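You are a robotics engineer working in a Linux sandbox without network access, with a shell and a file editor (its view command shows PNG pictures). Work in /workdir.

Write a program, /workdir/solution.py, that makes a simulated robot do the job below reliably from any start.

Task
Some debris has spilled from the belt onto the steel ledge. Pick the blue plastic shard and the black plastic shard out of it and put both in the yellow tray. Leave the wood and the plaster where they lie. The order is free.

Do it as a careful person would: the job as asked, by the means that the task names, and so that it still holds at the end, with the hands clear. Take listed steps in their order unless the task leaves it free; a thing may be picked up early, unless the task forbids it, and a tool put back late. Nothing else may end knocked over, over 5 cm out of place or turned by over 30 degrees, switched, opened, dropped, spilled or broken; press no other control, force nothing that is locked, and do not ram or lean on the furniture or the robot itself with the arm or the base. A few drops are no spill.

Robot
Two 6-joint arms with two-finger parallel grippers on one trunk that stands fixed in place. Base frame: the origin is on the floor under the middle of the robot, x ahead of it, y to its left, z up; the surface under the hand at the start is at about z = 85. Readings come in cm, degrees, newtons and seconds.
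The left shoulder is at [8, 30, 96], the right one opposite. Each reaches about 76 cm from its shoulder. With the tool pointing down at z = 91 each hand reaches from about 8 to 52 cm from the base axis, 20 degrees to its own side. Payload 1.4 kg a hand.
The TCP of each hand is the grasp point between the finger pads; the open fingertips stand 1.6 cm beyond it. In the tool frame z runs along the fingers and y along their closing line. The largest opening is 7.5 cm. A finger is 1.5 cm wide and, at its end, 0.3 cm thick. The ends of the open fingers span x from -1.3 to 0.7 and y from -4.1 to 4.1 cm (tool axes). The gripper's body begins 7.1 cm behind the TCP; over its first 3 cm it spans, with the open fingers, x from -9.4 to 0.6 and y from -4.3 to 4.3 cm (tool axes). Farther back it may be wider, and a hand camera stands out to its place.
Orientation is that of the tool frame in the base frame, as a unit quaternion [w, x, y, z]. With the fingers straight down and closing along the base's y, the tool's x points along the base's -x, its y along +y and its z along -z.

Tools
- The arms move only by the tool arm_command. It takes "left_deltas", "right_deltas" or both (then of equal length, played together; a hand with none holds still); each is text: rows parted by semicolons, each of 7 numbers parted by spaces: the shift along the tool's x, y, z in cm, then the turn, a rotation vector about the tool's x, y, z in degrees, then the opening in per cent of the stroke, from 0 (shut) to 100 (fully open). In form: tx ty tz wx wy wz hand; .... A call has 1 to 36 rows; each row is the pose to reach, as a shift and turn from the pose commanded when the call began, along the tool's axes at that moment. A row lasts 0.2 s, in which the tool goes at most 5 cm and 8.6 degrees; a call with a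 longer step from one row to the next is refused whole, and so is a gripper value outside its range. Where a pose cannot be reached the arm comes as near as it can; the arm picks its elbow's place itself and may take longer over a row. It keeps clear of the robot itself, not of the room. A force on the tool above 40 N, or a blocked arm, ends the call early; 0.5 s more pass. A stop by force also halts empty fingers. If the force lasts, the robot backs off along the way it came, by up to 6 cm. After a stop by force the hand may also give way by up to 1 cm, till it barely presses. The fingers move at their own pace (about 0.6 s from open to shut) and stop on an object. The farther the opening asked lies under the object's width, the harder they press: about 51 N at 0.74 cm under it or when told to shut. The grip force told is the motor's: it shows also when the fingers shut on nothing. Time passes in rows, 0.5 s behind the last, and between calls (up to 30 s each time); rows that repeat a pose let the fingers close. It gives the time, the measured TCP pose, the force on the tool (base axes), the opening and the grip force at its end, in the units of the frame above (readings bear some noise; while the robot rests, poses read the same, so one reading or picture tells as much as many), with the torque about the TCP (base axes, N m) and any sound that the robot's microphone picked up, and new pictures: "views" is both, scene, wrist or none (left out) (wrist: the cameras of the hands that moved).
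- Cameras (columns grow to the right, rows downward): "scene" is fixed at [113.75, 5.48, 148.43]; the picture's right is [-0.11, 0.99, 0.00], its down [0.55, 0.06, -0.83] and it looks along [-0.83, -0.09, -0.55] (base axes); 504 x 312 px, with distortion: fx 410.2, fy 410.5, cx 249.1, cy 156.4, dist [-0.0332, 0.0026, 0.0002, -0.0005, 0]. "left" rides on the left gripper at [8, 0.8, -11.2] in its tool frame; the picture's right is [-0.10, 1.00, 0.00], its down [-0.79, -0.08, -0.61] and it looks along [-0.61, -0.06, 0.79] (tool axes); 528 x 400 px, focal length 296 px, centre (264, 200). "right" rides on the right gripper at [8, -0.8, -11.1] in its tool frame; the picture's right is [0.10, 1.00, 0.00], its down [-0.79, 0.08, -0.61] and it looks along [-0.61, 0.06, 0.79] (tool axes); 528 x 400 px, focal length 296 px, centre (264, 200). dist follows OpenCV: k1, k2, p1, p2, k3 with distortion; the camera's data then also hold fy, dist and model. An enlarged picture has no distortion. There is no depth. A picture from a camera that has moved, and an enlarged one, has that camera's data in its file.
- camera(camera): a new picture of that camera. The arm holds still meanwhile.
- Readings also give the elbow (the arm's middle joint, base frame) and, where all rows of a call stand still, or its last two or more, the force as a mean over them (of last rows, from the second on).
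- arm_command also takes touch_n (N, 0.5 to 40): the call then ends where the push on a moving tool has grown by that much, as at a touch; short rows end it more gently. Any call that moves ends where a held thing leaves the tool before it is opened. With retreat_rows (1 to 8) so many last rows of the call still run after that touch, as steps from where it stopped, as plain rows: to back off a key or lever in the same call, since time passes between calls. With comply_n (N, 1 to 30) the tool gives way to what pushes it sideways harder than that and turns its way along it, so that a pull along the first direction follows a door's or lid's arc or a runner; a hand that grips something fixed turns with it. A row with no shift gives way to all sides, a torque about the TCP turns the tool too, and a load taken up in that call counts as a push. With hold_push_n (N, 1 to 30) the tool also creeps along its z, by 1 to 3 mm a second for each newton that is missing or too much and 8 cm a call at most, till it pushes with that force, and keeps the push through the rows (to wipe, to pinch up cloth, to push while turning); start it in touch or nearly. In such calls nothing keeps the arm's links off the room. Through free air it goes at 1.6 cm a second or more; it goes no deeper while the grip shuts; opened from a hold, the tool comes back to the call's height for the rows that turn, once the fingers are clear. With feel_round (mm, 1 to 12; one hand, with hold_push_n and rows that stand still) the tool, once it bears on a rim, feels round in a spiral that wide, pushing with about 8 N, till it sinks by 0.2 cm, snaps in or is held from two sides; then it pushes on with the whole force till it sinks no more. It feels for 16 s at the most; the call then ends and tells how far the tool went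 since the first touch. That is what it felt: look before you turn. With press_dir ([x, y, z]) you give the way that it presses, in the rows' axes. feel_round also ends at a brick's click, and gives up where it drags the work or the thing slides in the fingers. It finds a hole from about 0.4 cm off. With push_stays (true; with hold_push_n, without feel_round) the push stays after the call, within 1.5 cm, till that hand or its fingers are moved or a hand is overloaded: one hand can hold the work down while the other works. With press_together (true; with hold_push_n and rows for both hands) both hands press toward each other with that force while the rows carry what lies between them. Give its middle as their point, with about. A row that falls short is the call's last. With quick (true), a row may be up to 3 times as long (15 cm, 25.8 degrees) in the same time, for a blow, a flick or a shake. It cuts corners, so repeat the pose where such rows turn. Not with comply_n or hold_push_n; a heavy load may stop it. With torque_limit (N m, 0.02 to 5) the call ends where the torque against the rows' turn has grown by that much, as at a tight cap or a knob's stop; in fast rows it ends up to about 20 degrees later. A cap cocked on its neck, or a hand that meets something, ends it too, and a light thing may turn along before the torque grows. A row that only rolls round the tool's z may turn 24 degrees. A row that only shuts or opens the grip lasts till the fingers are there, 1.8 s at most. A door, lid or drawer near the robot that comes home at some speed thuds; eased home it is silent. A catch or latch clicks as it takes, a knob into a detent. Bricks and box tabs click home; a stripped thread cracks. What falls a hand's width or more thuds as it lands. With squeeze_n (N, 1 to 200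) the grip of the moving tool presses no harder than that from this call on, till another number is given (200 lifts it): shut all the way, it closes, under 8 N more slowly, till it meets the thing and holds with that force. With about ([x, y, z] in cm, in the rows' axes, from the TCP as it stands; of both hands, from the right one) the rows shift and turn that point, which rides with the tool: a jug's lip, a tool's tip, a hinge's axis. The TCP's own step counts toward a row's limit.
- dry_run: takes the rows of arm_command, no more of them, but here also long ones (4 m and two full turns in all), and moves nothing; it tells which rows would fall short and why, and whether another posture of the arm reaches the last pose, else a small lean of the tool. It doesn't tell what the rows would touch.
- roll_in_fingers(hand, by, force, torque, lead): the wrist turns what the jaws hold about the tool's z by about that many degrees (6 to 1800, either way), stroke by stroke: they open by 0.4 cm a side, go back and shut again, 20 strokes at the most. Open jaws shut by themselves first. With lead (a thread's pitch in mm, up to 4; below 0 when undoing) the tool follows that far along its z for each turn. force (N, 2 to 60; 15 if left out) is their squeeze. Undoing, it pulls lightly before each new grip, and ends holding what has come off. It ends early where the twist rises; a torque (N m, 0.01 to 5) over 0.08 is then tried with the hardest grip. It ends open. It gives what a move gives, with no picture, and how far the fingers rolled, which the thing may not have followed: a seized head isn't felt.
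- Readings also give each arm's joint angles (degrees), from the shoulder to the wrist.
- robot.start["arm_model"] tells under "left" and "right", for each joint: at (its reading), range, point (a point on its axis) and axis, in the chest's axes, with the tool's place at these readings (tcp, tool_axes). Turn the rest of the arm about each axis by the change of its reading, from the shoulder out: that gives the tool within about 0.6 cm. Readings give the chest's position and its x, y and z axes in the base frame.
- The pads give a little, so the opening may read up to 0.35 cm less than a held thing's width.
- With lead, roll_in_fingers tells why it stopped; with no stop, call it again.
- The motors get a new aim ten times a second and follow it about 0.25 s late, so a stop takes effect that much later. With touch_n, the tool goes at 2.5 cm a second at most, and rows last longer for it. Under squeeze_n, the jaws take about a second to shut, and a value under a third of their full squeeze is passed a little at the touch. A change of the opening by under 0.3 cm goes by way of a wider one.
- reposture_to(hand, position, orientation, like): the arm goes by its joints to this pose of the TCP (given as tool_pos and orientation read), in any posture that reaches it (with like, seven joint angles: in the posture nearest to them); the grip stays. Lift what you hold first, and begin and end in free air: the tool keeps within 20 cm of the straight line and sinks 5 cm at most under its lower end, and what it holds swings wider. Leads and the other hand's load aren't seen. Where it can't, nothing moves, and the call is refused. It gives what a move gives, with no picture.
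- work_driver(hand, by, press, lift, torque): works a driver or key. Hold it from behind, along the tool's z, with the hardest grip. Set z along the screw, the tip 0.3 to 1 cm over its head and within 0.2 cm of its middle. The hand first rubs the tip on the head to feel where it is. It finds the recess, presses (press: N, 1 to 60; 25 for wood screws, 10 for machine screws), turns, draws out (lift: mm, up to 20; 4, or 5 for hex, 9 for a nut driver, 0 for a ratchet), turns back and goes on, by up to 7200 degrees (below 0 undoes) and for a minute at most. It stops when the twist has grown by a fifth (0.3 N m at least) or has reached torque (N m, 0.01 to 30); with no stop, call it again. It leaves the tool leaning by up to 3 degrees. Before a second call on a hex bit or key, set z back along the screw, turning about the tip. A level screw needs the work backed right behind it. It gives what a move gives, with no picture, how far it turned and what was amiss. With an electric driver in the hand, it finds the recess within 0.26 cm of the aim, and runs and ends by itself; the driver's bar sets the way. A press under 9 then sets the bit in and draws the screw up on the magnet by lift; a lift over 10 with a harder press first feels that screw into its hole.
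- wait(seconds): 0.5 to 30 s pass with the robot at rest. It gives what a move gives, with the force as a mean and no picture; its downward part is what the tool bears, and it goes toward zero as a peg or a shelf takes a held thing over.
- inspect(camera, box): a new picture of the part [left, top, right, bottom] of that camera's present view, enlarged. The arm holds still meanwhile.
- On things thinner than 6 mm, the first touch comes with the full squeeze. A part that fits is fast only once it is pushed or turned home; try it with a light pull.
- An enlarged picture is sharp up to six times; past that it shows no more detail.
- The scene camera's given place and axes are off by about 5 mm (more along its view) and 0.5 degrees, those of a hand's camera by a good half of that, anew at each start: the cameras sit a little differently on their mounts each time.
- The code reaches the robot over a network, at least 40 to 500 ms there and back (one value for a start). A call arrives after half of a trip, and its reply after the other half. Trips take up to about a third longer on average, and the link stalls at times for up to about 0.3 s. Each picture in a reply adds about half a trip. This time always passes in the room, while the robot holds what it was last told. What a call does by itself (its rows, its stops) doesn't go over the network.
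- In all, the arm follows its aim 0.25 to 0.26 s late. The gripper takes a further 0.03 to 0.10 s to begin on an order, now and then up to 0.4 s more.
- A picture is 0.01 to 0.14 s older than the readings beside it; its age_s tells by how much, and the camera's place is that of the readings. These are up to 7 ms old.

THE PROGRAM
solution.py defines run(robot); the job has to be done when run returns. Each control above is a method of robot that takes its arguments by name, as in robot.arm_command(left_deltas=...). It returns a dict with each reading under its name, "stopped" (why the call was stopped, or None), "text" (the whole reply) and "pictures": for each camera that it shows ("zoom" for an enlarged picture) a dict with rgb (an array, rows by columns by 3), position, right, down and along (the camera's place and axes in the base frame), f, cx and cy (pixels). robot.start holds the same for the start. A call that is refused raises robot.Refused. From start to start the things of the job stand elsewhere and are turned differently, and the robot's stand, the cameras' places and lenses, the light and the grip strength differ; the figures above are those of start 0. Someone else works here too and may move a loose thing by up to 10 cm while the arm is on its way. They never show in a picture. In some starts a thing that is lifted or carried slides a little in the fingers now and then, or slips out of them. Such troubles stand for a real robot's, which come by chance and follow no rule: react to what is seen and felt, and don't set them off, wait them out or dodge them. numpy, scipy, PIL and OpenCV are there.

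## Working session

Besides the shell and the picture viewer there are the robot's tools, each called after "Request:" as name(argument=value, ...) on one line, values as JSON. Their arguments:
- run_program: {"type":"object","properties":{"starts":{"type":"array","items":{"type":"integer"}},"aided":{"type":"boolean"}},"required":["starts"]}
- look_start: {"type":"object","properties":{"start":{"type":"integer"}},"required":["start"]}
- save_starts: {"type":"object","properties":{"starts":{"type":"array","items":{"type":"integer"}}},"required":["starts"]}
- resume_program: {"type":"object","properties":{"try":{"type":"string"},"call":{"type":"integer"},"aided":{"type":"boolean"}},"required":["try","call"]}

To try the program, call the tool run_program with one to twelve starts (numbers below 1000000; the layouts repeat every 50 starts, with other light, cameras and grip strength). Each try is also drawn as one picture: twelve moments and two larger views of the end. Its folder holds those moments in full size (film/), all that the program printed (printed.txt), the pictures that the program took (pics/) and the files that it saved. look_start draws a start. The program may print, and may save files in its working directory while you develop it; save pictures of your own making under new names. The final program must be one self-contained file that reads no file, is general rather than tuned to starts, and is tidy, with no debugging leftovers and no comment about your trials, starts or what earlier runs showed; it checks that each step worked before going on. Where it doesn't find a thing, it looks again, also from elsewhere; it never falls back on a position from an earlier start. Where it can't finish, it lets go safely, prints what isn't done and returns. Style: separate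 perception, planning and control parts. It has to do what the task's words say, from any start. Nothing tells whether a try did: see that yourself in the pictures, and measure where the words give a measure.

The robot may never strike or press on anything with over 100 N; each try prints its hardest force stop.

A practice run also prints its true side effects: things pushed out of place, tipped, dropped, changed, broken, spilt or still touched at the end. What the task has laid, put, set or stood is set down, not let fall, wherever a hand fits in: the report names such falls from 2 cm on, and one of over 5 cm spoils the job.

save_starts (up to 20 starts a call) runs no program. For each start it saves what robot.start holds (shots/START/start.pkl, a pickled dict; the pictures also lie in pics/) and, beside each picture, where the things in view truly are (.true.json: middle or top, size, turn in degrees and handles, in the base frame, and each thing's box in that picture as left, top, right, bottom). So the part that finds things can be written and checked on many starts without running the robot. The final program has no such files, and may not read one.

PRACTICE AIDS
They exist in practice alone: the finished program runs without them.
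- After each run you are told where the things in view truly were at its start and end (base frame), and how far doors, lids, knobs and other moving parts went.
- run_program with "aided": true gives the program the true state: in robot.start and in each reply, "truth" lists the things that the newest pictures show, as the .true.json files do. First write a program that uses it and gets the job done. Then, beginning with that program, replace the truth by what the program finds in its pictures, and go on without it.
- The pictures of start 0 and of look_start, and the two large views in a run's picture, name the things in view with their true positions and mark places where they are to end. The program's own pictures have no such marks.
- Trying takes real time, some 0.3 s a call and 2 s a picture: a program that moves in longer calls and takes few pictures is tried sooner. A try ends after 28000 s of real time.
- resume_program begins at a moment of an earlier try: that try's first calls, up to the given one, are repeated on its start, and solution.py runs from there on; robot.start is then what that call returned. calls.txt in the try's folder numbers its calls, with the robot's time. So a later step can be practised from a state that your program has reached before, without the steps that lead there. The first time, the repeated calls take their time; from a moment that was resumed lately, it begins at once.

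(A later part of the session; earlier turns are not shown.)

```bash
cd /workdir && ls -la . src dev runs && cat src/00_head.py src/10_geometry.py
```

```text
.:
total 40
drwxr-xr-x  8 agent agent 4096 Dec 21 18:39 .
drwxr-xr-x 22 root  root  4096 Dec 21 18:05 ..
drwxr-xr-x  2 agent agent 4096 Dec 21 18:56 dev
drwxr-xr-x  2 agent agent 4096 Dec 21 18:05 pics
drwxr-xr-x 12 agent agent 4096 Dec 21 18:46 runs
drwxr-xr-x 22 agent agent 4096 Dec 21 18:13 shots
-rw-r--r--  1 agent agent 5539 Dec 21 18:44 solution.py
drwxr-xr-x  2 agent agent 4096 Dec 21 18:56 src
drwxr-xr-x  3 agent agent 4096 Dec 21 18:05 start0

dev:
total 5152
drwxr-xr-x 2 agent agent    4096 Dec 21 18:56 .
drwxr-xr-x 8 agent agent    4096 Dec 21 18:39 ..
-rw-r--r-- 1 agent agent    1091 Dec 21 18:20 a1.py
-rw-r--r-- 1 agent agent     974 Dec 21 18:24 a2.py
-rw-r--r-- 1 agent agent    1847 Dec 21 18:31 a3.py
-rw-r--r-- 1 agent agent    3757 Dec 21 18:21 ba.py
-rw-r--r-- 1 agent agent   96478 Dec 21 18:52 errs.pkl
-rw-r--r-- 1 agent agent    1693 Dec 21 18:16 explib.py
-rw-r--r-- 1 agent agent    1986 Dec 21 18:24 kin.py
-rw-r--r-- 1 agent agent    1589 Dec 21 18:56 lib.py
-rw-r--r-- 1 agent agent     794 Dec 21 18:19 logm.py
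-rw-r--r-- 1 agent agent 2908993 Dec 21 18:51 m1.png
-rw-r--r-- 1 agent agent 2192141 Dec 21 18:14 m2.png
-rw-r--r-- 1 agent agent     636 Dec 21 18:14 montage.py
-rw-r--r-- 1 agent agent    1286 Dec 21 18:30 rect.py
-rw-r--r-- 1 agent agent    2999 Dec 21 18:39 t1.py
-rw-r--r-- 1 agent agent    2231 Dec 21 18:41 t2.py
-rw-r--r-- 1 agent agent    2606 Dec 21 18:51 t3.py
-rw-r--r-- 1 agent agent    1538 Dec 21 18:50 t4.py
-rw-r--r-- 1 agent agent    1183 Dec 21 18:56 t5.py

runs:
total 48
drwxr-xr-x 12 agent agent 4096 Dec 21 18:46 .
drwxr-xr-x  8 agent agent 4096 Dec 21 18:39 ..
drwxr-xr-x  3 agent agent 4096 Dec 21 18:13 002_start1
drwxr-xr-x  4 agent agent 4096 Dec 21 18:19 003_start1
drwxr-xr-x  4 agent agent 4096 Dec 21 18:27 004_start14
drwxr-xr-x  4 agent agent 4096 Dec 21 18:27 004_start2
drwxr-xr-x  4 agent agent 4096 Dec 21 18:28 004_start4
drwxr-xr-x  4 agent agent 4096 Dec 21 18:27 004_start8
drwxr-xr-x  4 agent agent 4096 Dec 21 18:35 005_start1
drwxr-xr-x  4 agent agent 4096 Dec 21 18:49 006_start14
drwxr-xr-x  4 agent agent 4096 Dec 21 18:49 006_start2
drwxr-xr-x  4 agent agent 4096 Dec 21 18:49 006_start8

src:
total 48
drwxr-xr-x 2 agent agent 4096 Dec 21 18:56 .
drwxr-xr-x 8 agent agent 4096 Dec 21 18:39 ..
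-rw-r--r-- 1 agent agent 1534 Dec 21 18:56 00_head.py
-rw-r--r-- 1 agent agent 9031 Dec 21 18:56 10_geometry.py
-rw-r--r-- 1 agent agent 5916 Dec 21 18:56 20_picture.py
-rw-r--r-- 1 agent agent 6314 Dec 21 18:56 30_tray.py
-rw-r--r-- 1 agent agent 5958 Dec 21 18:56 35_shards.py
"""Sort the blue and the black plastic shard from the ledge into the yellow tray.

The file has four parts: geometry, perception, planning and control. The job itself stands at
the end. Lengths are in cm and angles in degrees, in the base frame unless said otherwise.

The hands sit several degrees off their readings, so the tray's outline serves to calibrate them,
each grasp is steered by the hand's own camera, and heights are found by touch. Wood that lies on
a shard is first set down just beside it.
"""
from dataclasses import dataclass, replace

import cv2
import numpy as np
from scipy.optimize import least_squares
from scipy.spatial.transform import Rotation

LEDGE_Z = 85.0
WORK_AREA = np.array([[24.0, -62.0], [76.0, 62.0]])     # corners of the searched region
TRAY_RIM = np.array([16.5, 12.0])                       # half length and half width
TRAY_CORNER, TRAY_HEIGHT, TRAY_WALL = 2.2, 7.5, 1.2     # the wall includes its flange
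TRAY_FLOOR_Z = LEDGE_Z + 0.3
WOOD_THICKNESS = 0.4
STROKE = 7.5
TIP = np.array([0.1, 0.0, 1.6])                         # between the fingertips (tool frame)
TIP_HALF_WIDTH, TIP_THICKNESS = 0.55, 0.3
SIDES = {"left": 1, "right": -1}
UP = np.array([0.0, 0.0, 1.0])


@dataclass(frozen=True)
class Kind:
    """A shard's colour and rough size."""
    colour: str
    length: float
    width: float
    thickness: float


SHARDS = (Kind("black", 4.5, 1.8, 0.9), Kind("blue", 7.7, 3.4, 0.3))


class Setback(Exception):
    """A step did not work; the job may go on after a fresh look."""


# ================================================================================== geometry

def unit(vectors):
    return vectors / np.linalg.norm(vectors, axis=-1, keepdims=True)


def turn(vector):
    """Rotation matrix of a rotation vector."""
    return Rotation.from_rotvec(vector, degrees=True).as_matrix()


def turn_vector(matrix):
    return Rotation.from_matrix(matrix).as_rotvec(degrees=True)


def spin(angle):
    """Rotation matrix in the plane."""
    c, s = np.cos(np.radians(angle)), np.sin(np.radians(angle))
    return np.array([[c, -s], [s, c]])


def at_height(points, z):
    points = np.asarray(points, float)
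    return np.concatenate([points[..., :2], np.full(points.shape[:-1] + (1,), z)], axis=-1)


def tool_axes(yaw, pitch):
    """Fingers down, leant by pitch about their level closing line, then turned by yaw."""
    return turn([0, 0, yaw]) @ turn([0, -pitch, 0]) @ np.diag([-1.0, 1.0, -1.0])


def hull(points):
    points = np.asarray(points, float)
    return points[cv2.convexHull(np.float32(points), returnPoints=False)[:, 0]]


def area(polygon):
    return cv2.contourArea(np.float32(polygon))


def centroid(polygon):
    m = cv2.moments(np.float32(polygon))
    return np.array([m["m10"], m["m01"]]) / m["m00"] if m["m00"] else polygon.mean(axis=0)


def extent(polygon):
    """Length and width of the smallest rectangle round a polygon."""
    return sorted(cv2.minAreaRect(np.float32(polygon))[1], reverse=True)


def polygon_distance(polygon, points):
    """Distance of points from a convex polygon made by hull(); below zero inside."""
    edges = np.roll(polygon, -1, axis=0) - polygon
    offsets = points[..., None, :2] - polygon
    share = np.clip((offsets * edges).sum(-1) / ((edges ** 2).sum(-1) + 1e-12), 0, 1)
    distance = np.linalg.norm(offsets - share[..., None] * edges, axis=-1).min(-1)
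    inside = (edges[:, 0] * offsets[..., 1] - edges[:, 1] * offsets[..., 0] >= 0).all(-1)
    return np.where(inside, -distance, distance)


def box_distance(points, half, corner):
    """Distance of points from a centred rectangle with round corners; below zero inside."""
    q = np.abs(points) - half + corner
    return np.linalg.norm(np.maximum(q, 0), axis=-1) + np.minimum(q.max(-1), 0) - corner


@dataclass(frozen=True)
class Pose:
    """Place and axes (as columns) of the tool."""
    position: np.ndarray
    axes: np.ndarray

    @staticmethod
    def with_tip(tip, axes):
        return Pose(tip - axes @ TIP, axes)

    @property
    def tip(self):
        return self.position + self.axes @ TIP

    def shifted(self, shift):
        return Pose(self.position + shift, self.axes)

    def place(self, points):
        return self.position + points @ self.axes.T


@dataclass(frozen=True)
class Tray:
    centre: np.ndarray
    yaw: float

    def local(self, points):
        return (points[..., :2] - self.centre) @ spin(self.yaw)

    def outside(self, points):
        """Level distance from the rim; below zero over the tray."""
        return box_distance(self.local(points), TRAY_RIM, TRAY_CORNER)

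    def inside(self, points):
        """Level distance from the walls, for points over the tray's floor."""
        return -self.outside(points) - TRAY_WALL

    def clearance(self, points):
        """Distance of points in space from the walls; below zero within them."""
        beside = np.abs(self.outside(points) + TRAY_WALL / 2) - TRAY_WALL / 2
        above = points[..., 2] - LEDGE_Z - TRAY_HEIGHT
        return np.where((beside > 0) & (above > 0), np.hypot(beside, above),
                        np.maximum(beside, above))

    def solids(self):
        """Body and flange, each as points on a convex surface."""
        def ring(inset, height):
            angles = np.radians(np.arange(0, 360, 90)[:, None] + np.linspace(0, 90, 7))
            arcs = np.stack([np.cos(angles), np.sin(angles)], axis=-1)
            arcs = np.sign(arcs[:, 3:4]) * (TRAY_RIM - TRAY_CORNER) + (TRAY_CORNER - inset) * arcs
            sides = np.linspace(arcs[:, -1], np.roll(arcs[:, 0], -1, axis=0), 7)
            flat = np.r_[arcs.reshape(-1, 2), sides[1:-1].reshape(-1, 2)]
            return at_height(flat @ spin(self.yaw).T + self.centre, LEDGE_Z + height)

        return (np.r_[ring(1.2, 0), ring(0.55, 0.7), ring(0.4, TRAY_HEIGHT - 0.3)],
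                np.r_[ring(0, TRAY_HEIGHT - 0.35), ring(0, TRAY_HEIGHT)])


def hand_parts(opening):
    """The hand as convex parts, each given by a lower and an upper rectangle (tool frame)."""
    def rectangle(z, x0, x1, y0, y1):
        return [[x0, y0, z], [x1, y0, z], [x1, y1, z], [x0, y1, z]]

    profile = [(1.6, -0.45, 0.3), (-1.4, -2.9, 0.7), (-4.1, -6.5, 1.6), (-5.3, -9.8, 2.1),
               (-7.3, -9.8, 2.4)]               # z, back edge and thickness of a finger
    parts = []
    for side in (1, -1):
        cuts = [rectangle(z, back, 0.65, side * opening / 2, side * (opening / 2 + thick))
                for z, back, thick in profile]
        parts += zip(cuts, cuts[1:])
    for low, high, *bounds in [(-6.5, -11.2, -9.8, 0.65, -4.4, 4.4),        # body
                               (-11.2, -24.0, -9.4, 0.6, -4.4, 4.4),        # wrist
                               (-9.5, -12.9, 6.3, 9.7, -2.2, 2.2),          # camera
                               (-10.7, -11.9, 0.6, 6.3, -1.2, 1.2)]:        # its stalk
        parts.append((rectangle(low, *bounds), rectangle(high, *bounds)))
    return np.array(parts, float)


def hand_points(opening):
    """Points all over the hand's surface (tool frame)."""
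    parts = hand_parts(opening)
    share = np.linspace(0, 1, 4, endpoint=False)[:, None, None, None, None]
    rings = parts + share * (np.roll(parts, 1, axis=2) - parts)
    low, high = rings[:, :, 0], rings[:, :, 1]
    return np.concatenate([(low + s * (high - low)).reshape(-1, 3) for s in (0, 0.5, 1)])


class Chain:
    """Kinematics of one arm; each method works on many postures at once.

    The true hand differs from its reading by `error`: turns about the three wrist axes, taken
    through the TCP, and a shift.
    """

    def __init__(self, start, hand):
        model = start["arm_model"][hand]
        origin = np.array(start["chest position"], float)
        chest = np.array(start["chest axes"], float).T
        limits = np.array(model["range"], float)
        self.live = limits[:, 1] > limits[:, 0]
        self.low, self.high = limits[self.live].T
        self.home = np.array(model["at"], float)[self.live]
        self.points = origin + np.array(model["point"], float)[self.live] @ chest.T
        self.axes = unit(np.array(model["axis"], float)[self.live] @ chest.T)
        self.tcp = origin + chest @ model["tcp"]
        self.frame = turn(turn_vector(chest @ np.array(model["tool_axes"], float).T))
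        self.error = np.zeros(6)

    def as_read(self, angles):
        """The tool's place and axes as they would read, and the joints' places and axes."""
        rotation = np.tile(np.eye(3), (len(angles), 1, 1))
        shift = np.zeros((len(angles), 3))
        points, axes = [], []
        for k, (point, axis) in enumerate(zip(self.points, self.axes)):
            points.append(shift + rotation @ point)
            axes.append(rotation @ axis)
            rotation = rotation @ turn(np.outer(angles[:, k] - self.home[k], axis))
            shift = points[-1] - rotation @ point
        return (shift + rotation @ self.tcp, rotation @ self.frame,
                np.stack(points, 1), np.stack(axes, 1))

    def forward(self, angles):
        """As as_read, with the tool's true place and axes."""
        place, frame, points, axes = self.as_read(angles)
        return place + self.error[3:], turn(self.error[:3] @ axes[:, 3:]) @ frame, points, axes

    def poses(self, angles):
        return [Pose(*pair) for pair in zip(*self.forward(angles)[:2])]

    def inverse(self, poses):
        """Joint angles, and the degrees left to the nearest limit (-1: out of reach)."""
        places = np.array([p.position for p in poses])
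        frames = np.array([p.axes for p in poses])
        angles = np.tile([0.0, 40.0, 70.0, 50.0, 90.0, 0.0], (len(poses), 1))
        for _ in range(20):
            place, frame, points, axes = self.forward(angles)
            miss = np.c_[places - place,
                         20 * np.radians(turn_vector(frames @ frame.transpose(0, 2, 1)))]
            gain = np.concatenate([np.cross(axes, place[:, None] - points), 20 * axes], axis=2)
            damped = gain @ gain.transpose(0, 2, 1) + 0.5 * np.eye(6)
            step = np.degrees(np.linalg.solve(damped, gain @ miss[..., None])[..., 0])
            step *= np.minimum(1, 25 / (np.abs(step).max(axis=1, keepdims=True) + 1e-9))
            angles = np.clip(angles + step, self.low, self.high)
        room = np.minimum(angles - self.low, self.high - angles)
        room[:, 2] /= 4                         # a nearly straight elbow gives little reach
        return angles, np.where(np.linalg.norm(miss, axis=1) < 0.05, room.min(axis=1), -1.0)
```

```bash
cd /workdir && cat src/20_picture.py src/30_tray.py
```

```text
# ================================================================================ perception

@dataclass(frozen=True)
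class Picture:
    """An undistorted picture and its camera. Pixel (0, 0) is the first pixel's middle."""
    camera: str
    rgb: np.ndarray
    position: np.ndarray
    axes: np.ndarray            # columns: right, down, along
    focal: float
    centre: np.ndarray
    pivot: np.ndarray           # the point about which the camera's pose may be off
    hinges: np.ndarray          # rows: the axes about which it may be off
    hidden: np.ndarray = None   # pixels that the robot may cover

    @staticmethod
    def read(camera, data):
        rgb = np.ascontiguousarray(data["rgb"], np.uint8)
        focal, centre = float(data["f"]), np.array([data["cx"], data["cy"]]) - 0.5
        if np.any(data.get("dist", 0)):
            lens = np.array([[focal, 0, centre[0]], [0, focal, centre[1]], [0, 0, 1]])
            rgb = cv2.undistort(rgb, lens, np.array(data["dist"], float))
        axes = turn(turn_vector(np.array([data["right"], data["down"], data["along"]]).T))
        position = np.array(data["position"], float)
        return Picture(camera, rgb, position, axes, focal, centre, position, np.eye(3))

    def corrected(self, error):
        """The same picture, its camera turned about the hinges and shifted."""
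        rotation = turn(error[:3] @ self.hinges)
        pivot = self.pivot + error[3:]
        return replace(self, position=pivot + rotation @ (self.position - self.pivot),
                       axes=rotation @ self.axes, pivot=pivot)

    def depth(self, points):
        return (points - self.position) @ self.axes[:, 2]

    def project(self, points):
        local = (points - self.position) @ self.axes
        return self.centre + self.focal * local[..., :2] / np.maximum(local[..., 2:], 0.5)

    def on_level(self, pixels, z):
        """Where the pixels' rays meet the level z, as x and y."""
        rays = at_height((pixels - self.centre) / self.focal, 1.0) @ self.axes.T
        reach = (z - self.position[2]) / np.minimum(rays[..., 2:], -0.02)
        return self.position[:2] + reach * rays[..., :2]

    def covering(self, solids, margin):
        """Mask of the pixels that show any of these convex solids."""
        mask = np.zeros(self.rgb.shape[:2], np.uint8)
        for solid in solids:
            if self.depth(solid).max() > 2:
                cv2.fillConvexPoly(mask, np.int32(hull(self.project(solid)).round()), 1)
        return grown(mask, margin)

    def smooth(self):
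        return cv2.GaussianBlur(np.float32(self.rgb), (0, 0), 0.7)


class TopView:
    """A picture laid out on a level, as if seen from above; columns run along x."""

    def __init__(self, picture, corners, z, step):
        self.corner, self.step = np.array(corners[0], float), step
        grid = np.stack(np.meshgrid(*(np.arange(a, b, step) for a, b in zip(*corners))), axis=-1)
        pixels = np.float32(picture.project(at_height(grid, z)))
        self.rgb = cv2.remap(picture.smooth(), pixels, None, cv2.INTER_LINEAR)
        self.seen = cv2.remap(np.float32(~picture.hidden), pixels, None, cv2.INTER_LINEAR) > 0.99
        self.seen &= picture.depth(at_height(grid, z)) > 2

    def places(self, cells):
        return self.corner + self.step * cells

    def places_of(self, mask):
        return self.places(np.argwhere(mask)[:, ::-1])

    def mask_of(self, polygon, margin=0.0):
        mask = np.zeros(self.seen.shape, np.uint8)
        cv2.fillPoly(mask, [np.int32(((polygon - self.corner) / self.step).round())], 1)
        if margin < 0:
            return ~grown(mask == 0, -margin / self.step)
        return grown(mask, margin / self.step)


def disc(radius):
    return cv2.getStructuringElement(cv2.MORPH_ELLIPSE, (2 * round(radius) + 1,) * 2)


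def grown(mask, radius):
    return cv2.distanceTransform(np.uint8(mask == 0), cv2.DIST_L2, 5) <= radius


def opened(mask, radius):
    return cv2.morphologyEx(np.uint8(mask), cv2.MORPH_OPEN, disc(radius)) > 0


def contours(mask):
    """The outer borders of a mask's blobs, largest first."""
    found = cv2.findContours(np.uint8(mask), cv2.RETR_EXTERNAL, cv2.CHAIN_APPROX_NONE)[0]
    return [c[:, 0] for c in sorted(found, key=cv2.contourArea, reverse=True)]


def in_the_open(border, seen):
    """Which points of a border lie neither at the robot nor at the picture's edge."""
    blocked = grown(np.pad(~seen, 1, constant_values=True), 3)[1:-1, 1:-1]
    return ~blocked[border[:, 1], border[:, 0]]


def around(point, reach):
    return point[:2] - reach, point[:2] + reach


def is_yellow(rgb):
    red, green, blue = np.moveaxis(rgb, -1, 0)
    return (blue < 0.55 * green) & (green > 0.64 * red) & (green < 1.03 * red) & (red > 40)


def blueness(rgb):
    return (rgb[..., 2] - rgb[..., :2].mean(axis=-1)) / (rgb.mean(axis=-1) + 10)


def fingertip_offset(picture, pose, opening):
    """The shift of a hand's camera (tool frame) that puts the fingertips where it shows them.

    Gives None unless they stand out against a bright ground.
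    """
    corner = pose.place(TIP + [TIP_HALF_WIDTH, 0, 0])
    expected = picture.project(corner)
    left, top = np.int32(expected - [30, 22])
    window = picture.smooth()[top:top + 45, left:left + 61].max(axis=-1)
    ground, finger = np.median(window[:6]), np.percentile(window, 5)
    dark = contours(window < (ground + finger) / 2)
    if opening > 0.1 or not dark or finger > 0.55 * ground or window[:6].min() < 0.75 * ground:
        return None
    first = dark[0][:, 1].min()
    end = dark[0][dark[0][:, 1] <= first + 2]
    if np.ptp(end[:, 0]) > 18 or dark[0][:, 1].max() < len(window) - 1:
        return None
    found = np.array([left + (end[:, 0].min() + end[:, 0].max()) / 2, top + first - 0.5])
    shift = picture.axes[:, :2] @ (expected - found) * picture.depth(corner) / picture.focal
    return shift @ pose.axes


def tray_border(picture):
    """Pixels along the tray's own outline, or None if the picture shows too little of it."""
    def plausible(border):
        middle = picture.on_level(border.mean(axis=0), LEDGE_Z + TRAY_HEIGHT / 2)
        return (area(border) > 300 and np.all(middle > WORK_AREA[0] - 15)
                and np.all(middle < WORK_AREA[1] + 15))

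    borders = [b for b in contours(opened(is_yellow(picture.smooth()), 2)) if plausible(b)]
    if not borders or area(borders[0]) < (8 * picture.focal / picture_range(picture)) ** 2:
        return None
    border = np.concatenate([b for b in borders if area(b) > 0.15 * area(borders[0])])
    outermost = polygon_distance(hull(border), border) > -2
    border = border[outermost & in_the_open(border, ~picture.hidden)]
    if len(border) < 40:
        return None
    return border[np.linspace(0, len(border) - 1, min(len(border), 70)).astype(int)].astype(float)


def picture_range(picture):
    """A generous guess of the camera's distance from the things on the ledge."""
    return max(50.0, np.linalg.norm(at_height(WORK_AREA.mean(axis=0), LEDGE_Z) - picture.position))


def tray_misfit(solids, picture, border):
    """By how many pixels the border's points lie outside the tray's outline."""
    distances = [np.full(len(border), 300.0)]
    for solid in solids:
        ahead = solid[picture.depth(solid) > 1]
        if len(ahead) > 2:
            distances.append(polygon_distance(hull(picture.project(ahead)), border))
    return np.min(distances, axis=0) - 0.8      # blur widens the yellow a little


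class Tracker:
    """Estimates the tray's pose together with the pose errors of the three cameras.

    The state holds the tray's x, y and yaw, and six numbers a camera. Each picture may also be
    a little off by itself.
    """
    SLOTS = {"scene": slice(3, 9), "left": slice(9, 15), "right": slice(15, 21)}
    UNKNOWN_TRAY = [30.0, 30.0, 90.0]
    SCENE_SPREAD, SCENE_WOBBLE = np.repeat([0.5, 0.7], 3), np.repeat([0.03, 0.05], 3)
    HAND_SPREAD, HAND_WOBBLE = np.repeat([3.5, 0.5], 3), np.repeat([0.7, 0.4], 3)

    def __init__(self):
        self.found = False
        self.state = np.zeros(21)
        self.spread = np.diag(np.r_[self.UNKNOWN_TRAY, self.SCENE_SPREAD,
                                    self.HAND_SPREAD, self.HAND_SPREAD] ** 2)

    @property
    def tray(self):
        return Tray(self.state[:2].copy(), self.state[2]) if self.found else None

    def error(self, camera):
        return self.state[self.SLOTS[camera]].copy()

    def update(self, pictures):
        """Takes in pictures of one moment; tells whether they show where the tray is."""
        sightings = [(p, b) for p in pictures if (b := tray_border(p)) is not None]
        if not sightings:
            return False
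        fits = [self.fit(sightings, self.state, self.spread)] if self.found else []
        if not fits or fits[0][1] < 0.75:
            loose = self.spread.copy()
            loose[:3] = loose[:, :3] = 0
            loose[:3, :3] = np.diag(self.UNKNOWN_TRAY) ** 2
            for guess in self.guesses(sightings):
                cost, *rest = self.fit(sightings, np.r_[guess, self.state[3:]], loose)
                fits.append((cost + 15, *rest))         # the tray is seldom moved
        _, agreement, state, spread = min(fits, key=lambda fit: fit[0])
        if agreement < 0.55:
            return False
        self.found, self.state, self.spread = True, state, spread
        return True

    def guesses(self, sightings):
        """The likeliest tray poses, by the outline's fit over a coarse set of them."""
        views = [(p.corrected(self.error(p.camera)), b) for p, b in sightings]
        picture, border = max(views, key=lambda view: view[0].camera == "scene")
        middle = centroid(hull(picture.on_level(border, LEDGE_Z + TRAY_HEIGHT / 2)))
        poses = [np.r_[middle + [x, y], yaw] for x in (-6, 0, 6) for y in (-6, 0, 6)
                 for yaw in range(0, 180, 20)]

        def misfit(pose):
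            solids = Tray(pose[:2], pose[2]).solids()
            return sum(np.abs(tray_misfit(solids, p, b)).mean() * picture_range(p)
                       for p, b in views)

        best = sorted(poses, key=misfit)[:2]
        return best + [best[0] + [0, 0, 90]] + ([self.state[:3]] if self.found else [])

    def fit(self, sightings, prior, spread):
        """Robust Gauss-Newton. Gives cost, share of fitting points, new state and its spread."""
        size = len(prior)
        wobble = [self.SCENE_WOBBLE if p.camera == "scene" else self.HAND_WOBBLE
                  for p, _ in sightings]
        belief = np.diag(np.r_[np.zeros(size), np.concatenate(wobble) ** -2.0])
        belief[:size, :size] = np.linalg.inv(spread)
        prior = np.r_[prior, np.zeros(6 * len(sightings))]
        state = prior.copy()
        for tolerance in (60, 40, 25, 15, 10, 6, 4, 2.5, 1.5, 1.5, 1.5):
            normal, slope = belief.copy(), belief @ (state - prior)
            cost, shares = (state - prior) @ slope, []
            solids = [Tray(pose[:2], pose[2]).solids()
                      for pose in state[:3] + np.r_[np.zeros((1, 3)), 0.01 * np.eye(3)]]
            for k, (picture, border) in enumerate(sightings):
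                shared, own = self.SLOTS[picture.camera], slice(size + 6 * k, size + 6 * k + 6)
                error = state[shared] + state[own]
                view = picture.corrected(error)
                misfit = tray_misfit(solids[0], view, border)
                gain = np.zeros((len(state), len(border)))
                gain[:3] = [(tray_misfit(s, view, border) - misfit) / 0.01 for s in solids[1:]]
                gain[shared] = gain[own] = [
                    (tray_misfit(solids[0], picture.corrected(error + step), border) - misfit)
                    / 0.01 for step in 0.01 * np.eye(6)]
                weight = 1 / (tolerance ** 2 + misfit ** 2)
                normal += gain @ (gain * weight).T
                slope += gain @ (weight * misfit)
                cost += np.log1p(np.minimum(np.abs(misfit) / tolerance, 10) ** 2).sum()
                shares.append(np.mean(np.abs(misfit) < 2.5))
            state = state - np.linalg.solve(normal, slope)
        return cost, np.mean(shares), state[:size], np.linalg.inv(normal)[:size, :size]
```

```bash
cd /workdir && cat src/35_shards.py; cat dev/lib.py; cat dev/t5.py; cat dev/logm.py; cat solution.py
```

```text
@dataclass(frozen=True)
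class Sighting:
    """A shard as seen: its footprint, the level it lies on and what lies on and near it."""
    kind: Kind
    outline: np.ndarray
    level: float
    doubt: float = 0.0
    wood: np.ndarray = None
    clutter: np.ndarray = None

    @property
    def middle(self):
        return centroid(self.outline)

    def moved(self, move):
        """The sighting after a move of its points; the clutter goes along."""
        return replace(self, outline=move(self.outline), clutter=move(self.clutter),
                       wood=None if self.wood is None else move(self.wood))


def shard_mask(view, kind):
    if kind.colour == "blue":
        mask = blueness(view.rgb) > 0.13
    else:
        light = view.rgb.max(axis=-1)
        size = np.ones((int(4.5 / view.step) | 1,) * 2, np.uint8)
        ground = cv2.morphologyEx(np.where(view.seen, light, 0), cv2.MORPH_CLOSE, size)
        mask = light < 0.58 * ground
    return opened(mask & view.seen, 0.12 / view.step)


def has_colour(rgb, kind):
    """Whether a blob's pixels are of the shard's colour; dark wood is brown, not black."""
    if kind.colour == "blue":
        return np.median(blueness(rgb)) > 0.28
    return -0.16 < np.percentile(blueness(rgb), 35) and np.median(blueness(rgb)) < 0.25


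def sharp_edges(view):
    """Mask of the edges of things, without those of soft shadows."""
    light = cv2.GaussianBlur(np.log(view.rgb + 15), (0, 0), 0.06 / view.step)
    slope = np.hypot(*np.gradient(light, view.step, axis=(0, 1))).max(axis=-1)
    return (slope > 0.75) & ~grown(~view.seen, 0.25 / view.step)


def footprint(picture, silhouette, level, thickness):
    """The ground plan of a flat thing, from its silhouette on the level half-way up it."""
    pixels = picture.project(at_height(silhouette, level + thickness / 2))
    low, high = (np.float32(hull(picture.on_level(pixels, z))) for z in (level, level + thickness))
    size, both = cv2.intersectConvexConvex(low, high)
    return hull(both[:, 0]) if size > 0.3 * area(silhouette) else silhouette


def find_shards(picture, kind, corners, level, step):
    """All wholly visible blobs of the shard's colour and size that lie on plain ground."""
    view = TopView(picture, corners, level + kind.thickness / 2, step)
    rough = sharp_edges(view)
    sightings = []
    for border in contours(shard_mask(view, kind)):
        if area(border) * step ** 2 < 0.3 * kind.length * kind.width:
            break
        silhouette = hull(view.places(border))
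        outline = footprint(picture, silhouette, level, kind.thickness)
        misfit = np.abs(np.array(extent(outline)) - [kind.length, kind.width])
        if np.any(misfit > [0.3 * kind.length, 1.3]) or in_the_open(border, view.seen).mean() < 0.97:
            continue
        body = view.mask_of(view.places(border))
        ring = view.mask_of(silhouette, 1.6) & ~view.mask_of(silhouette, 0.8) & view.seen
        if ring.any() and has_colour(view.rgb[body], kind) and rough[ring].mean() < 0.3:
            doubt = misfit.sum() + 5 * rough[ring].mean()
            sightings.append(Sighting(kind, outline, level, doubt))
    return sorted(sightings, key=lambda sighting: sighting.doubt)


def find_wood(picture, shard):
    """The footprint of a piece of wood that lies on the shard, or None."""
    top = shard.level + shard.kind.thickness
    view = TopView(picture, around(shard.middle, 6), top + WOOD_THICKNESS / 2, 0.025)
    over = view.mask_of(shard.outline, -0.05) & view.seen
    own = np.median(blueness(view.rgb[over]))
    bright = view.rgb.max(axis=-1) > 0.8 * np.median(view.rgb[over].max(axis=-1))
    pieces = contours(opened(over & bright & (blueness(view.rgb) < min(own - 0.25, 0.0)), 7))
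    if not pieces or area(pieces[0]) * view.step ** 2 < 0.5:
        return None
    return hull(view.places(pieces[0]))


def find_clutter(picture, shard):
    """Points on the edges of whatever lies round the shard; specks of dust are left out."""
    view = TopView(picture, around(shard.middle, 10), shard.level + 0.3, 0.05)
    edges = sharp_edges(view) & ~view.mask_of(shard.outline, 0.4 + 0.6 * shard.kind.thickness)
    borders = [b[::4] for b in contours(edges) if extent(b)[0] * view.step > 1.1]
    return view.places(np.concatenate(borders)) if borders else np.zeros((0, 2))


def refind(picture, shard):
    """Fits the known outline to what the fingers leave in view; None if it has gone."""
    kind, middle = shard.kind, shard.middle
    view = TopView(picture, around(middle, 8), shard.level + kind.thickness / 2, 0.04)
    near = view.mask_of(shard.outline, 1.5)
    blobs = [b for b in contours(shard_mask(view, kind))
             if area(b) * view.step ** 2 > 0.15 and near[b[:, 1], b[:, 0]].mean() > 0.8
             and has_colour(view.rgb[view.mask_of(view.places(b))], kind)]
    if not blobs:
        return None
    cells = np.concatenate(blobs)
    cells = cells[(polygon_distance(hull(cells), cells) > -2) & in_the_open(cells, view.seen)]
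    if len(cells) * view.step < 0.5 * kind.length:
        return None
    border = view.places(cells[::3])
    faces = [picture.project(at_height(shard.outline, shard.level + z)) for z in (0, kind.thickness)]
    silhouette = hull(picture.on_level(np.concatenate(faces), shard.level + kind.thickness / 2))

    def misfit(guess):
        shift, angle, scale = guess[:2], guess[2], guess[3]
        back = (border - middle - shift) @ spin(angle) / (1 + scale) + middle
        return np.r_[polygon_distance(silhouette, back), guess * [0.05, 0.05, 0.004, 3]]

    guess = np.zeros(4)
    for loss, tolerance in (("soft_l1", 0.3), ("cauchy", 0.06)):
        guess = least_squares(misfit, guess, loss=loss, f_scale=tolerance,
                              x_scale=[1, 1, 15, 0.3]).x
    if np.mean(np.abs(misfit(guess)[:-4]) < 0.15) < 0.6:
        return None
    return shard.moved(lambda points: (points - middle) @ spin(guess[2]).T + middle + guess[:2])


import sys,pickle,glob,json,time
exec(''.join(open(f).read() for f in sorted(glob.glob('/workdir/src/[0-4]*.py'))))
sys.path.insert(0,'/workdir/dev'); from logm import montage
np.set_printoptions(suppress=True,linewidth=200)
def q2R(q): return Rotation.from_quat([q[1],q[2],q[3],q[0]]).as_matrix()
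def pics(log,tags=None):
    ch={h:Chain(log[0][1],h) for h in SIDES}; out=[]
    for t,o in log:
        if 'left_tool_pos' in o: last=o
        if tags and t not in tags: continue
        for c,d in o.get('pictures',{}).items():
            if c=='zoom': continue
            P={h:Pose(np.array(last[h+'_tool_pos']),q2R(last[h+'_orientation'])) for h in SIDES}
            p=Picture.read(c,d); solids=[]
            for h in SIDES:
                parts=hand_parts(last[h+'_width']).reshape(-1,8,3); _,_,J,A=ch[h].as_read(np.array([last[h+'_joint angles']])[:,ch[h].live]); J=J[0]
                solids+=list(P[h].place(parts[:9] if h==c else parts))
                if h!=c:
                    ball=4.5*np.r_[np.eye(3),-np.eye(3)]
                    solids+=[np.r_[a+ball,b+ball] for a,b in zip(J,J[1:])]
                else: p=replace(p,pivot=P[h].position,hinges=A[0,3:])
            out.append((t,replace(p,hidden=p.covering(solids,12 if c in P else 4)),last,P))
    return out
def truths(o):
    T={}
    for t in o.get('truth',[]):
        if t['name']=='plastic tray': T['tray']=t
        if t['name']=='plastic shard' and t['size'][0] in(7.9,4.5): T['blue' if t['size'][0]>6 else 'black']=t
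        if t['name']=='pine splinter' and t['size'][0]==2.7: T['wood']=t
    return T
exec(open('/workdir/dev/lib.py').read())
for r in ['004_start2','004_start4','004_start8','004_start14']:
    log=pickle.load(open(f'/workdir/runs/{r}/log.pkl','rb')); T={}
    for _,o in log: T.update(truths(o))
    tr=Tracker(); t0=time.time(); P=pics(log,['start','s0','s1','s2','h1','scene'])
    def rep(n): print(r,n,(tr.state[:2]-T['tray']['centre'][:2]).round(2),round((tr.state[2]-T['tray']['yaw']+90)%180-90,1),'L',tr.error('left').round(1),'R',tr.error('right').round(1),round(time.time()-t0,1))
    tr.update([p for t,p,_,_ in P if t=='start' and p.camera=='scene']); rep('scene')
    for g in('s0','s1','s2','h1'): ok=tr.update([p for t,p,_,_ in P if t==g]); rep(g+str(ok))
    for t,p,last,PP in P:
        s=''
        if p.camera!='scene' and t[0]=='s' and t!='start':
            f=fingertip_offset(p,PP[p.camera],last[p.camera+'_width']); s+=' tip '+str(None if f is None else f.round(2))
        q=p.corrected(tr.error(p.camera))
        for k in SHARDS:
            for f in find_shards(q,k,WORK_AREA,85,.1): s+=f' | {k.colour} {(f.middle-T[k.colour]["centre"][:2]).round(1)} {np.round(extent(f.outline),1)} {f.doubt:.1f}'
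        if s: print('   ',t,p.camera,s)
import pickle,sys,numpy as np,cv2
def montage(ims,out,cols=3,scale=1):
    h=max(i.shape[0] for i in ims);w=max(i.shape[1] for i in ims)
    ims=[cv2.copyMakeBorder(i,0,h-i.shape[0],0,w-i.shape[1],0) for i in ims]
    while len(ims)%cols: ims.append(ims[0]*0)
    m=np.vstack([np.hstack(ims[k:k+cols]) for k in range(0,len(ims),cols)])
    if scale!=1: m=cv2.resize(m,None,fx=scale,fy=scale,interpolation=cv2.INTER_AREA)
    cv2.imwrite(out,m)
if __name__=='__main__':
    log=pickle.load(open(sys.argv[1],'rb')); tags=sys.argv[2:]
    ims=[]
    for t,o in log:
        if t in tags or not tags:
            for c,p in o.get('pictures',{}).items():
                im=p['rgb'][:,:,::-1].copy(); cv2.putText(im,t,(5,20),0,0.7,(0,0,255),2); ims.append(im)
    montage(ims,'/workdir/dev/m1.png')
import numpy as np, pickle, time
from scipy.spatial.transform import Rotation as Rot
def q2R(q): return Rot.from_quat([q[1],q[2],q[3],q[0]]).as_matrix()
DOWN=np.diag([-1.,1,-1])
def Rz(a): return Rot.from_euler('z',a,degrees=True).as_matrix()
def Ry(a): return Rot.from_euler('y',a,degrees=True).as_matrix()
def Rx(a): return Rot.from_euler('x',a,degrees=True).as_matrix()
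class X:
    def __init__(s,robot):
        s.r=robot; s.last=robot.start; s.log=[('start',robot.start)]
        s.cmd={h:s.pose(h) for h in('left','right')}; s.open={'left':100,'right':100}
    def pose(s,h): return np.array(s.last[h+'_tool_pos'],float), q2R(s.last[h+'_orientation'])
    def call(s,tag,name,**k):
        o=getattr(s.r,name)(**k); s.log.append((tag,o))
        if 'left_tool_pos' in o: s.last=o
        return o
    def move(s,h,p=None,R=None,op=None,step=2.5,hold=1,tag='',**k):
        p0,R0=s.cmd[h]
        p=p0 if p is None else np.array(p,float); R=R0 if R is None else R
        if op is not None: s.open[h]=op
        d=R0.T@(p-p0); w=Rot.from_matrix(R0.T@R).as_rotvec(degrees=True)
        n=int(max(1,np.ceil(np.linalg.norm(d)/step),np.ceil(np.linalg.norm(w)/6)))
        rows=[np.r_[d*i/n,w*i/n,s.open[h]] for i in range(1,n+1)]
        rows+= [rows[-1]]*hold
        o=s.call(tag,'arm_command',**{h+'_deltas':';'.join(' '.join('%.3f'%v for v in r) for r in rows)},**k)
        s.cmd[h]=(p,R)
        pm,Rm=s.pose(h)
        print(tag,h,'cmd',p.round(2),'err',(pm-p).round(2),'rerr',Rot.from_matrix(Rm@R.T).as_rotvec(degrees=True).round(2),'F',o[h+'_force'],'w',o[h+'_width'],'stop',o['stopped'],'t',o['clock'])
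        return o
    def save(s,n='log.pkl'): pickle.dump(s.log,open(n,'wb'))
import numpy as np
from scipy.spatial.transform import Rotation as Rot
UP=np.array([0.,0,1])
def unit(v): return v/np.linalg.norm(v,axis=-1,keepdims=True)
def turn(vec): return Rot.from_rotvec(vec,degrees=True).as_matrix()
def tool_axes(yaw,pitch,bank=0):
    return turn([0,0,yaw])@turn([0,-pitch,0])@turn([bank,0,0])@np.diag([-1.,1,-1])
class Chain:
    def __init__(self,start,hand):
        m=start['arm_model'][hand]; chest=np.array(start['chest axes'],float).T; o=np.array(start['chest position'],float)
        lim=np.array(m['range'],float); self.live=lim[:,1]>lim[:,0]
        self.low,self.high=lim[self.live].T
        self.home=np.array(m['at'],float)[self.live]
        self.points=o+np.array(m['point'],float)[self.live]@chest.T
        self.axes=unit(np.array(m['axis'],float)[self.live]@chest.T)
        self.tcp=o+chest@m['tcp']; self.frame=Rot.from_matrix(chest@np.array(m['tool_axes']).T).as_matrix()
    def forward(self,q):
        q=np.atleast_2d(q); R=np.tile(np.eye(3),(len(q),1,1)); t=np.zeros((len(q),3)); P=[];A=[]
        for k,(pt,ax) in enumerate(zip(self.points,self.axes)):
            P.append(t+R@pt); A.append(R@ax)
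            R=R@turn(np.outer(q[:,k]-self.home[k],ax)); t=P[-1]-R@pt
        return t+R@self.tcp,R@self.frame,np.stack(P,1),np.stack(A,1)
    def inverse(self,p,R):
        p=np.atleast_2d(p); R=np.broadcast_to(R,(len(p),3,3))
        q=np.tile([0,40,70,50,90,0.],(len(p),1))
        for _ in range(30):
            tp,tR,P,A=self.forward(q)
            e=np.c_[p-tp,20*Rot.from_matrix(R@tR.transpose(0,2,1)).as_rotvec()]
            J=np.concatenate([np.cross(A,tp[:,None]-P),20*A],2)
            d=np.degrees(np.linalg.solve(J@J.transpose(0,2,1)+0.5*np.eye(6),J@e[...,None])[...,0])
            d*=np.minimum(1,25/(np.abs(d).max(1,keepdims=True)+1e-9))
            q=np.clip(q+d,self.low,self.high)
        room=np.minimum(q-self.low,self.high-q); room[:,2]/=4
        return q,np.where(np.linalg.norm(e,axis=1)<0.05,room.min(1),-1)
def jmove(x,ch,h,p,R,op,tag,views='none'):
    p0,R0=x.cmd[h]; c=ch[h]
    q,m=c.inverse(np.array([p0,p],float),np.array([R0,R]))
    if m[1]<2.5: return False
    n=min(35,int(np.abs(q[1]-q[0]).max()/4)+2)
    P,RR,_,_=c.forward(np.linspace(q[0],q[1],n+1)[1:]); P[-1]=p; RR[-1]=R
    if tag!='up' and (P[:,2].min()<96 or np.abs(q[1]-q[0]).max()>130): return False
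    rows=np.c_[(P-p0)@R0,Rot.from_matrix(R0.T@RR).as_rotvec(degrees=True),np.full(n,op)]
    rows=np.r_[rows,rows[-1:]]
    try: o=x.call(tag,'arm_command',**{h+'_deltas':';'.join(' '.join('%.3f'%v for v in r) for r in rows)},views=views)
    except x.r.Refused: return False
    x.cmd[h]=(np.array(p,float),R); x.open[h]=op; return True
def run(robot):
    x=X(robot); ch={h:Chain(robot.start,h) for h in('left','right')}; rng=np.random.default_rng(0)
    t=[t for t in robot.start['truth'] if t['name']=='plastic tray'][0]; c=np.array(t['centre'])
    for h,s in(('left',1),('right',-1)):
        p,R=x.cmd[h]; assert jmove(x,ch,h,[min(p[0],41),p[1],98],R,0,'up')
        assert jmove(x,ch,h,[33,42*s,104],tool_axes(0,10),0,'park')
    for h,s in(('left',1),('right',-1)):
        n=0
        for _ in range(3000):
            p=np.array([rng.uniform(28,62),s*rng.uniform(2,38),rng.uniform(97,104)]); R=tool_axes(rng.uniform(-110,110),rng.uniform(-20,35))
            cam=p+R@[8,0,-11.2]; A=R@np.array([[0,1,0],[-.79,0,-.61],[-.61,0,.79]]).T
            g=np.array([[a,b,0] for a in(-16,0,16) for b in(-12,0,12)])@Rz(t['yaw']).T+c; l=(g-cam)@A
            uv=l[:,:2]/np.maximum(l[:,2:],.1)*296+[264,200]; ok=(uv[:,0]>0)&(uv[:,0]<528)&(uv[:,1]>0)&(uv[:,1]<290)
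            if ok.sum()>=6 and jmove(x,ch,h,p,R,0,'c%d'%n,'wrist'): n+=1
            if n==14: break
        if not jmove(x,ch,h,[33,42*s,104],tool_axes(0,10),0,'park'): break
    x.call('scene','camera',camera='scene')
    x.save()
```

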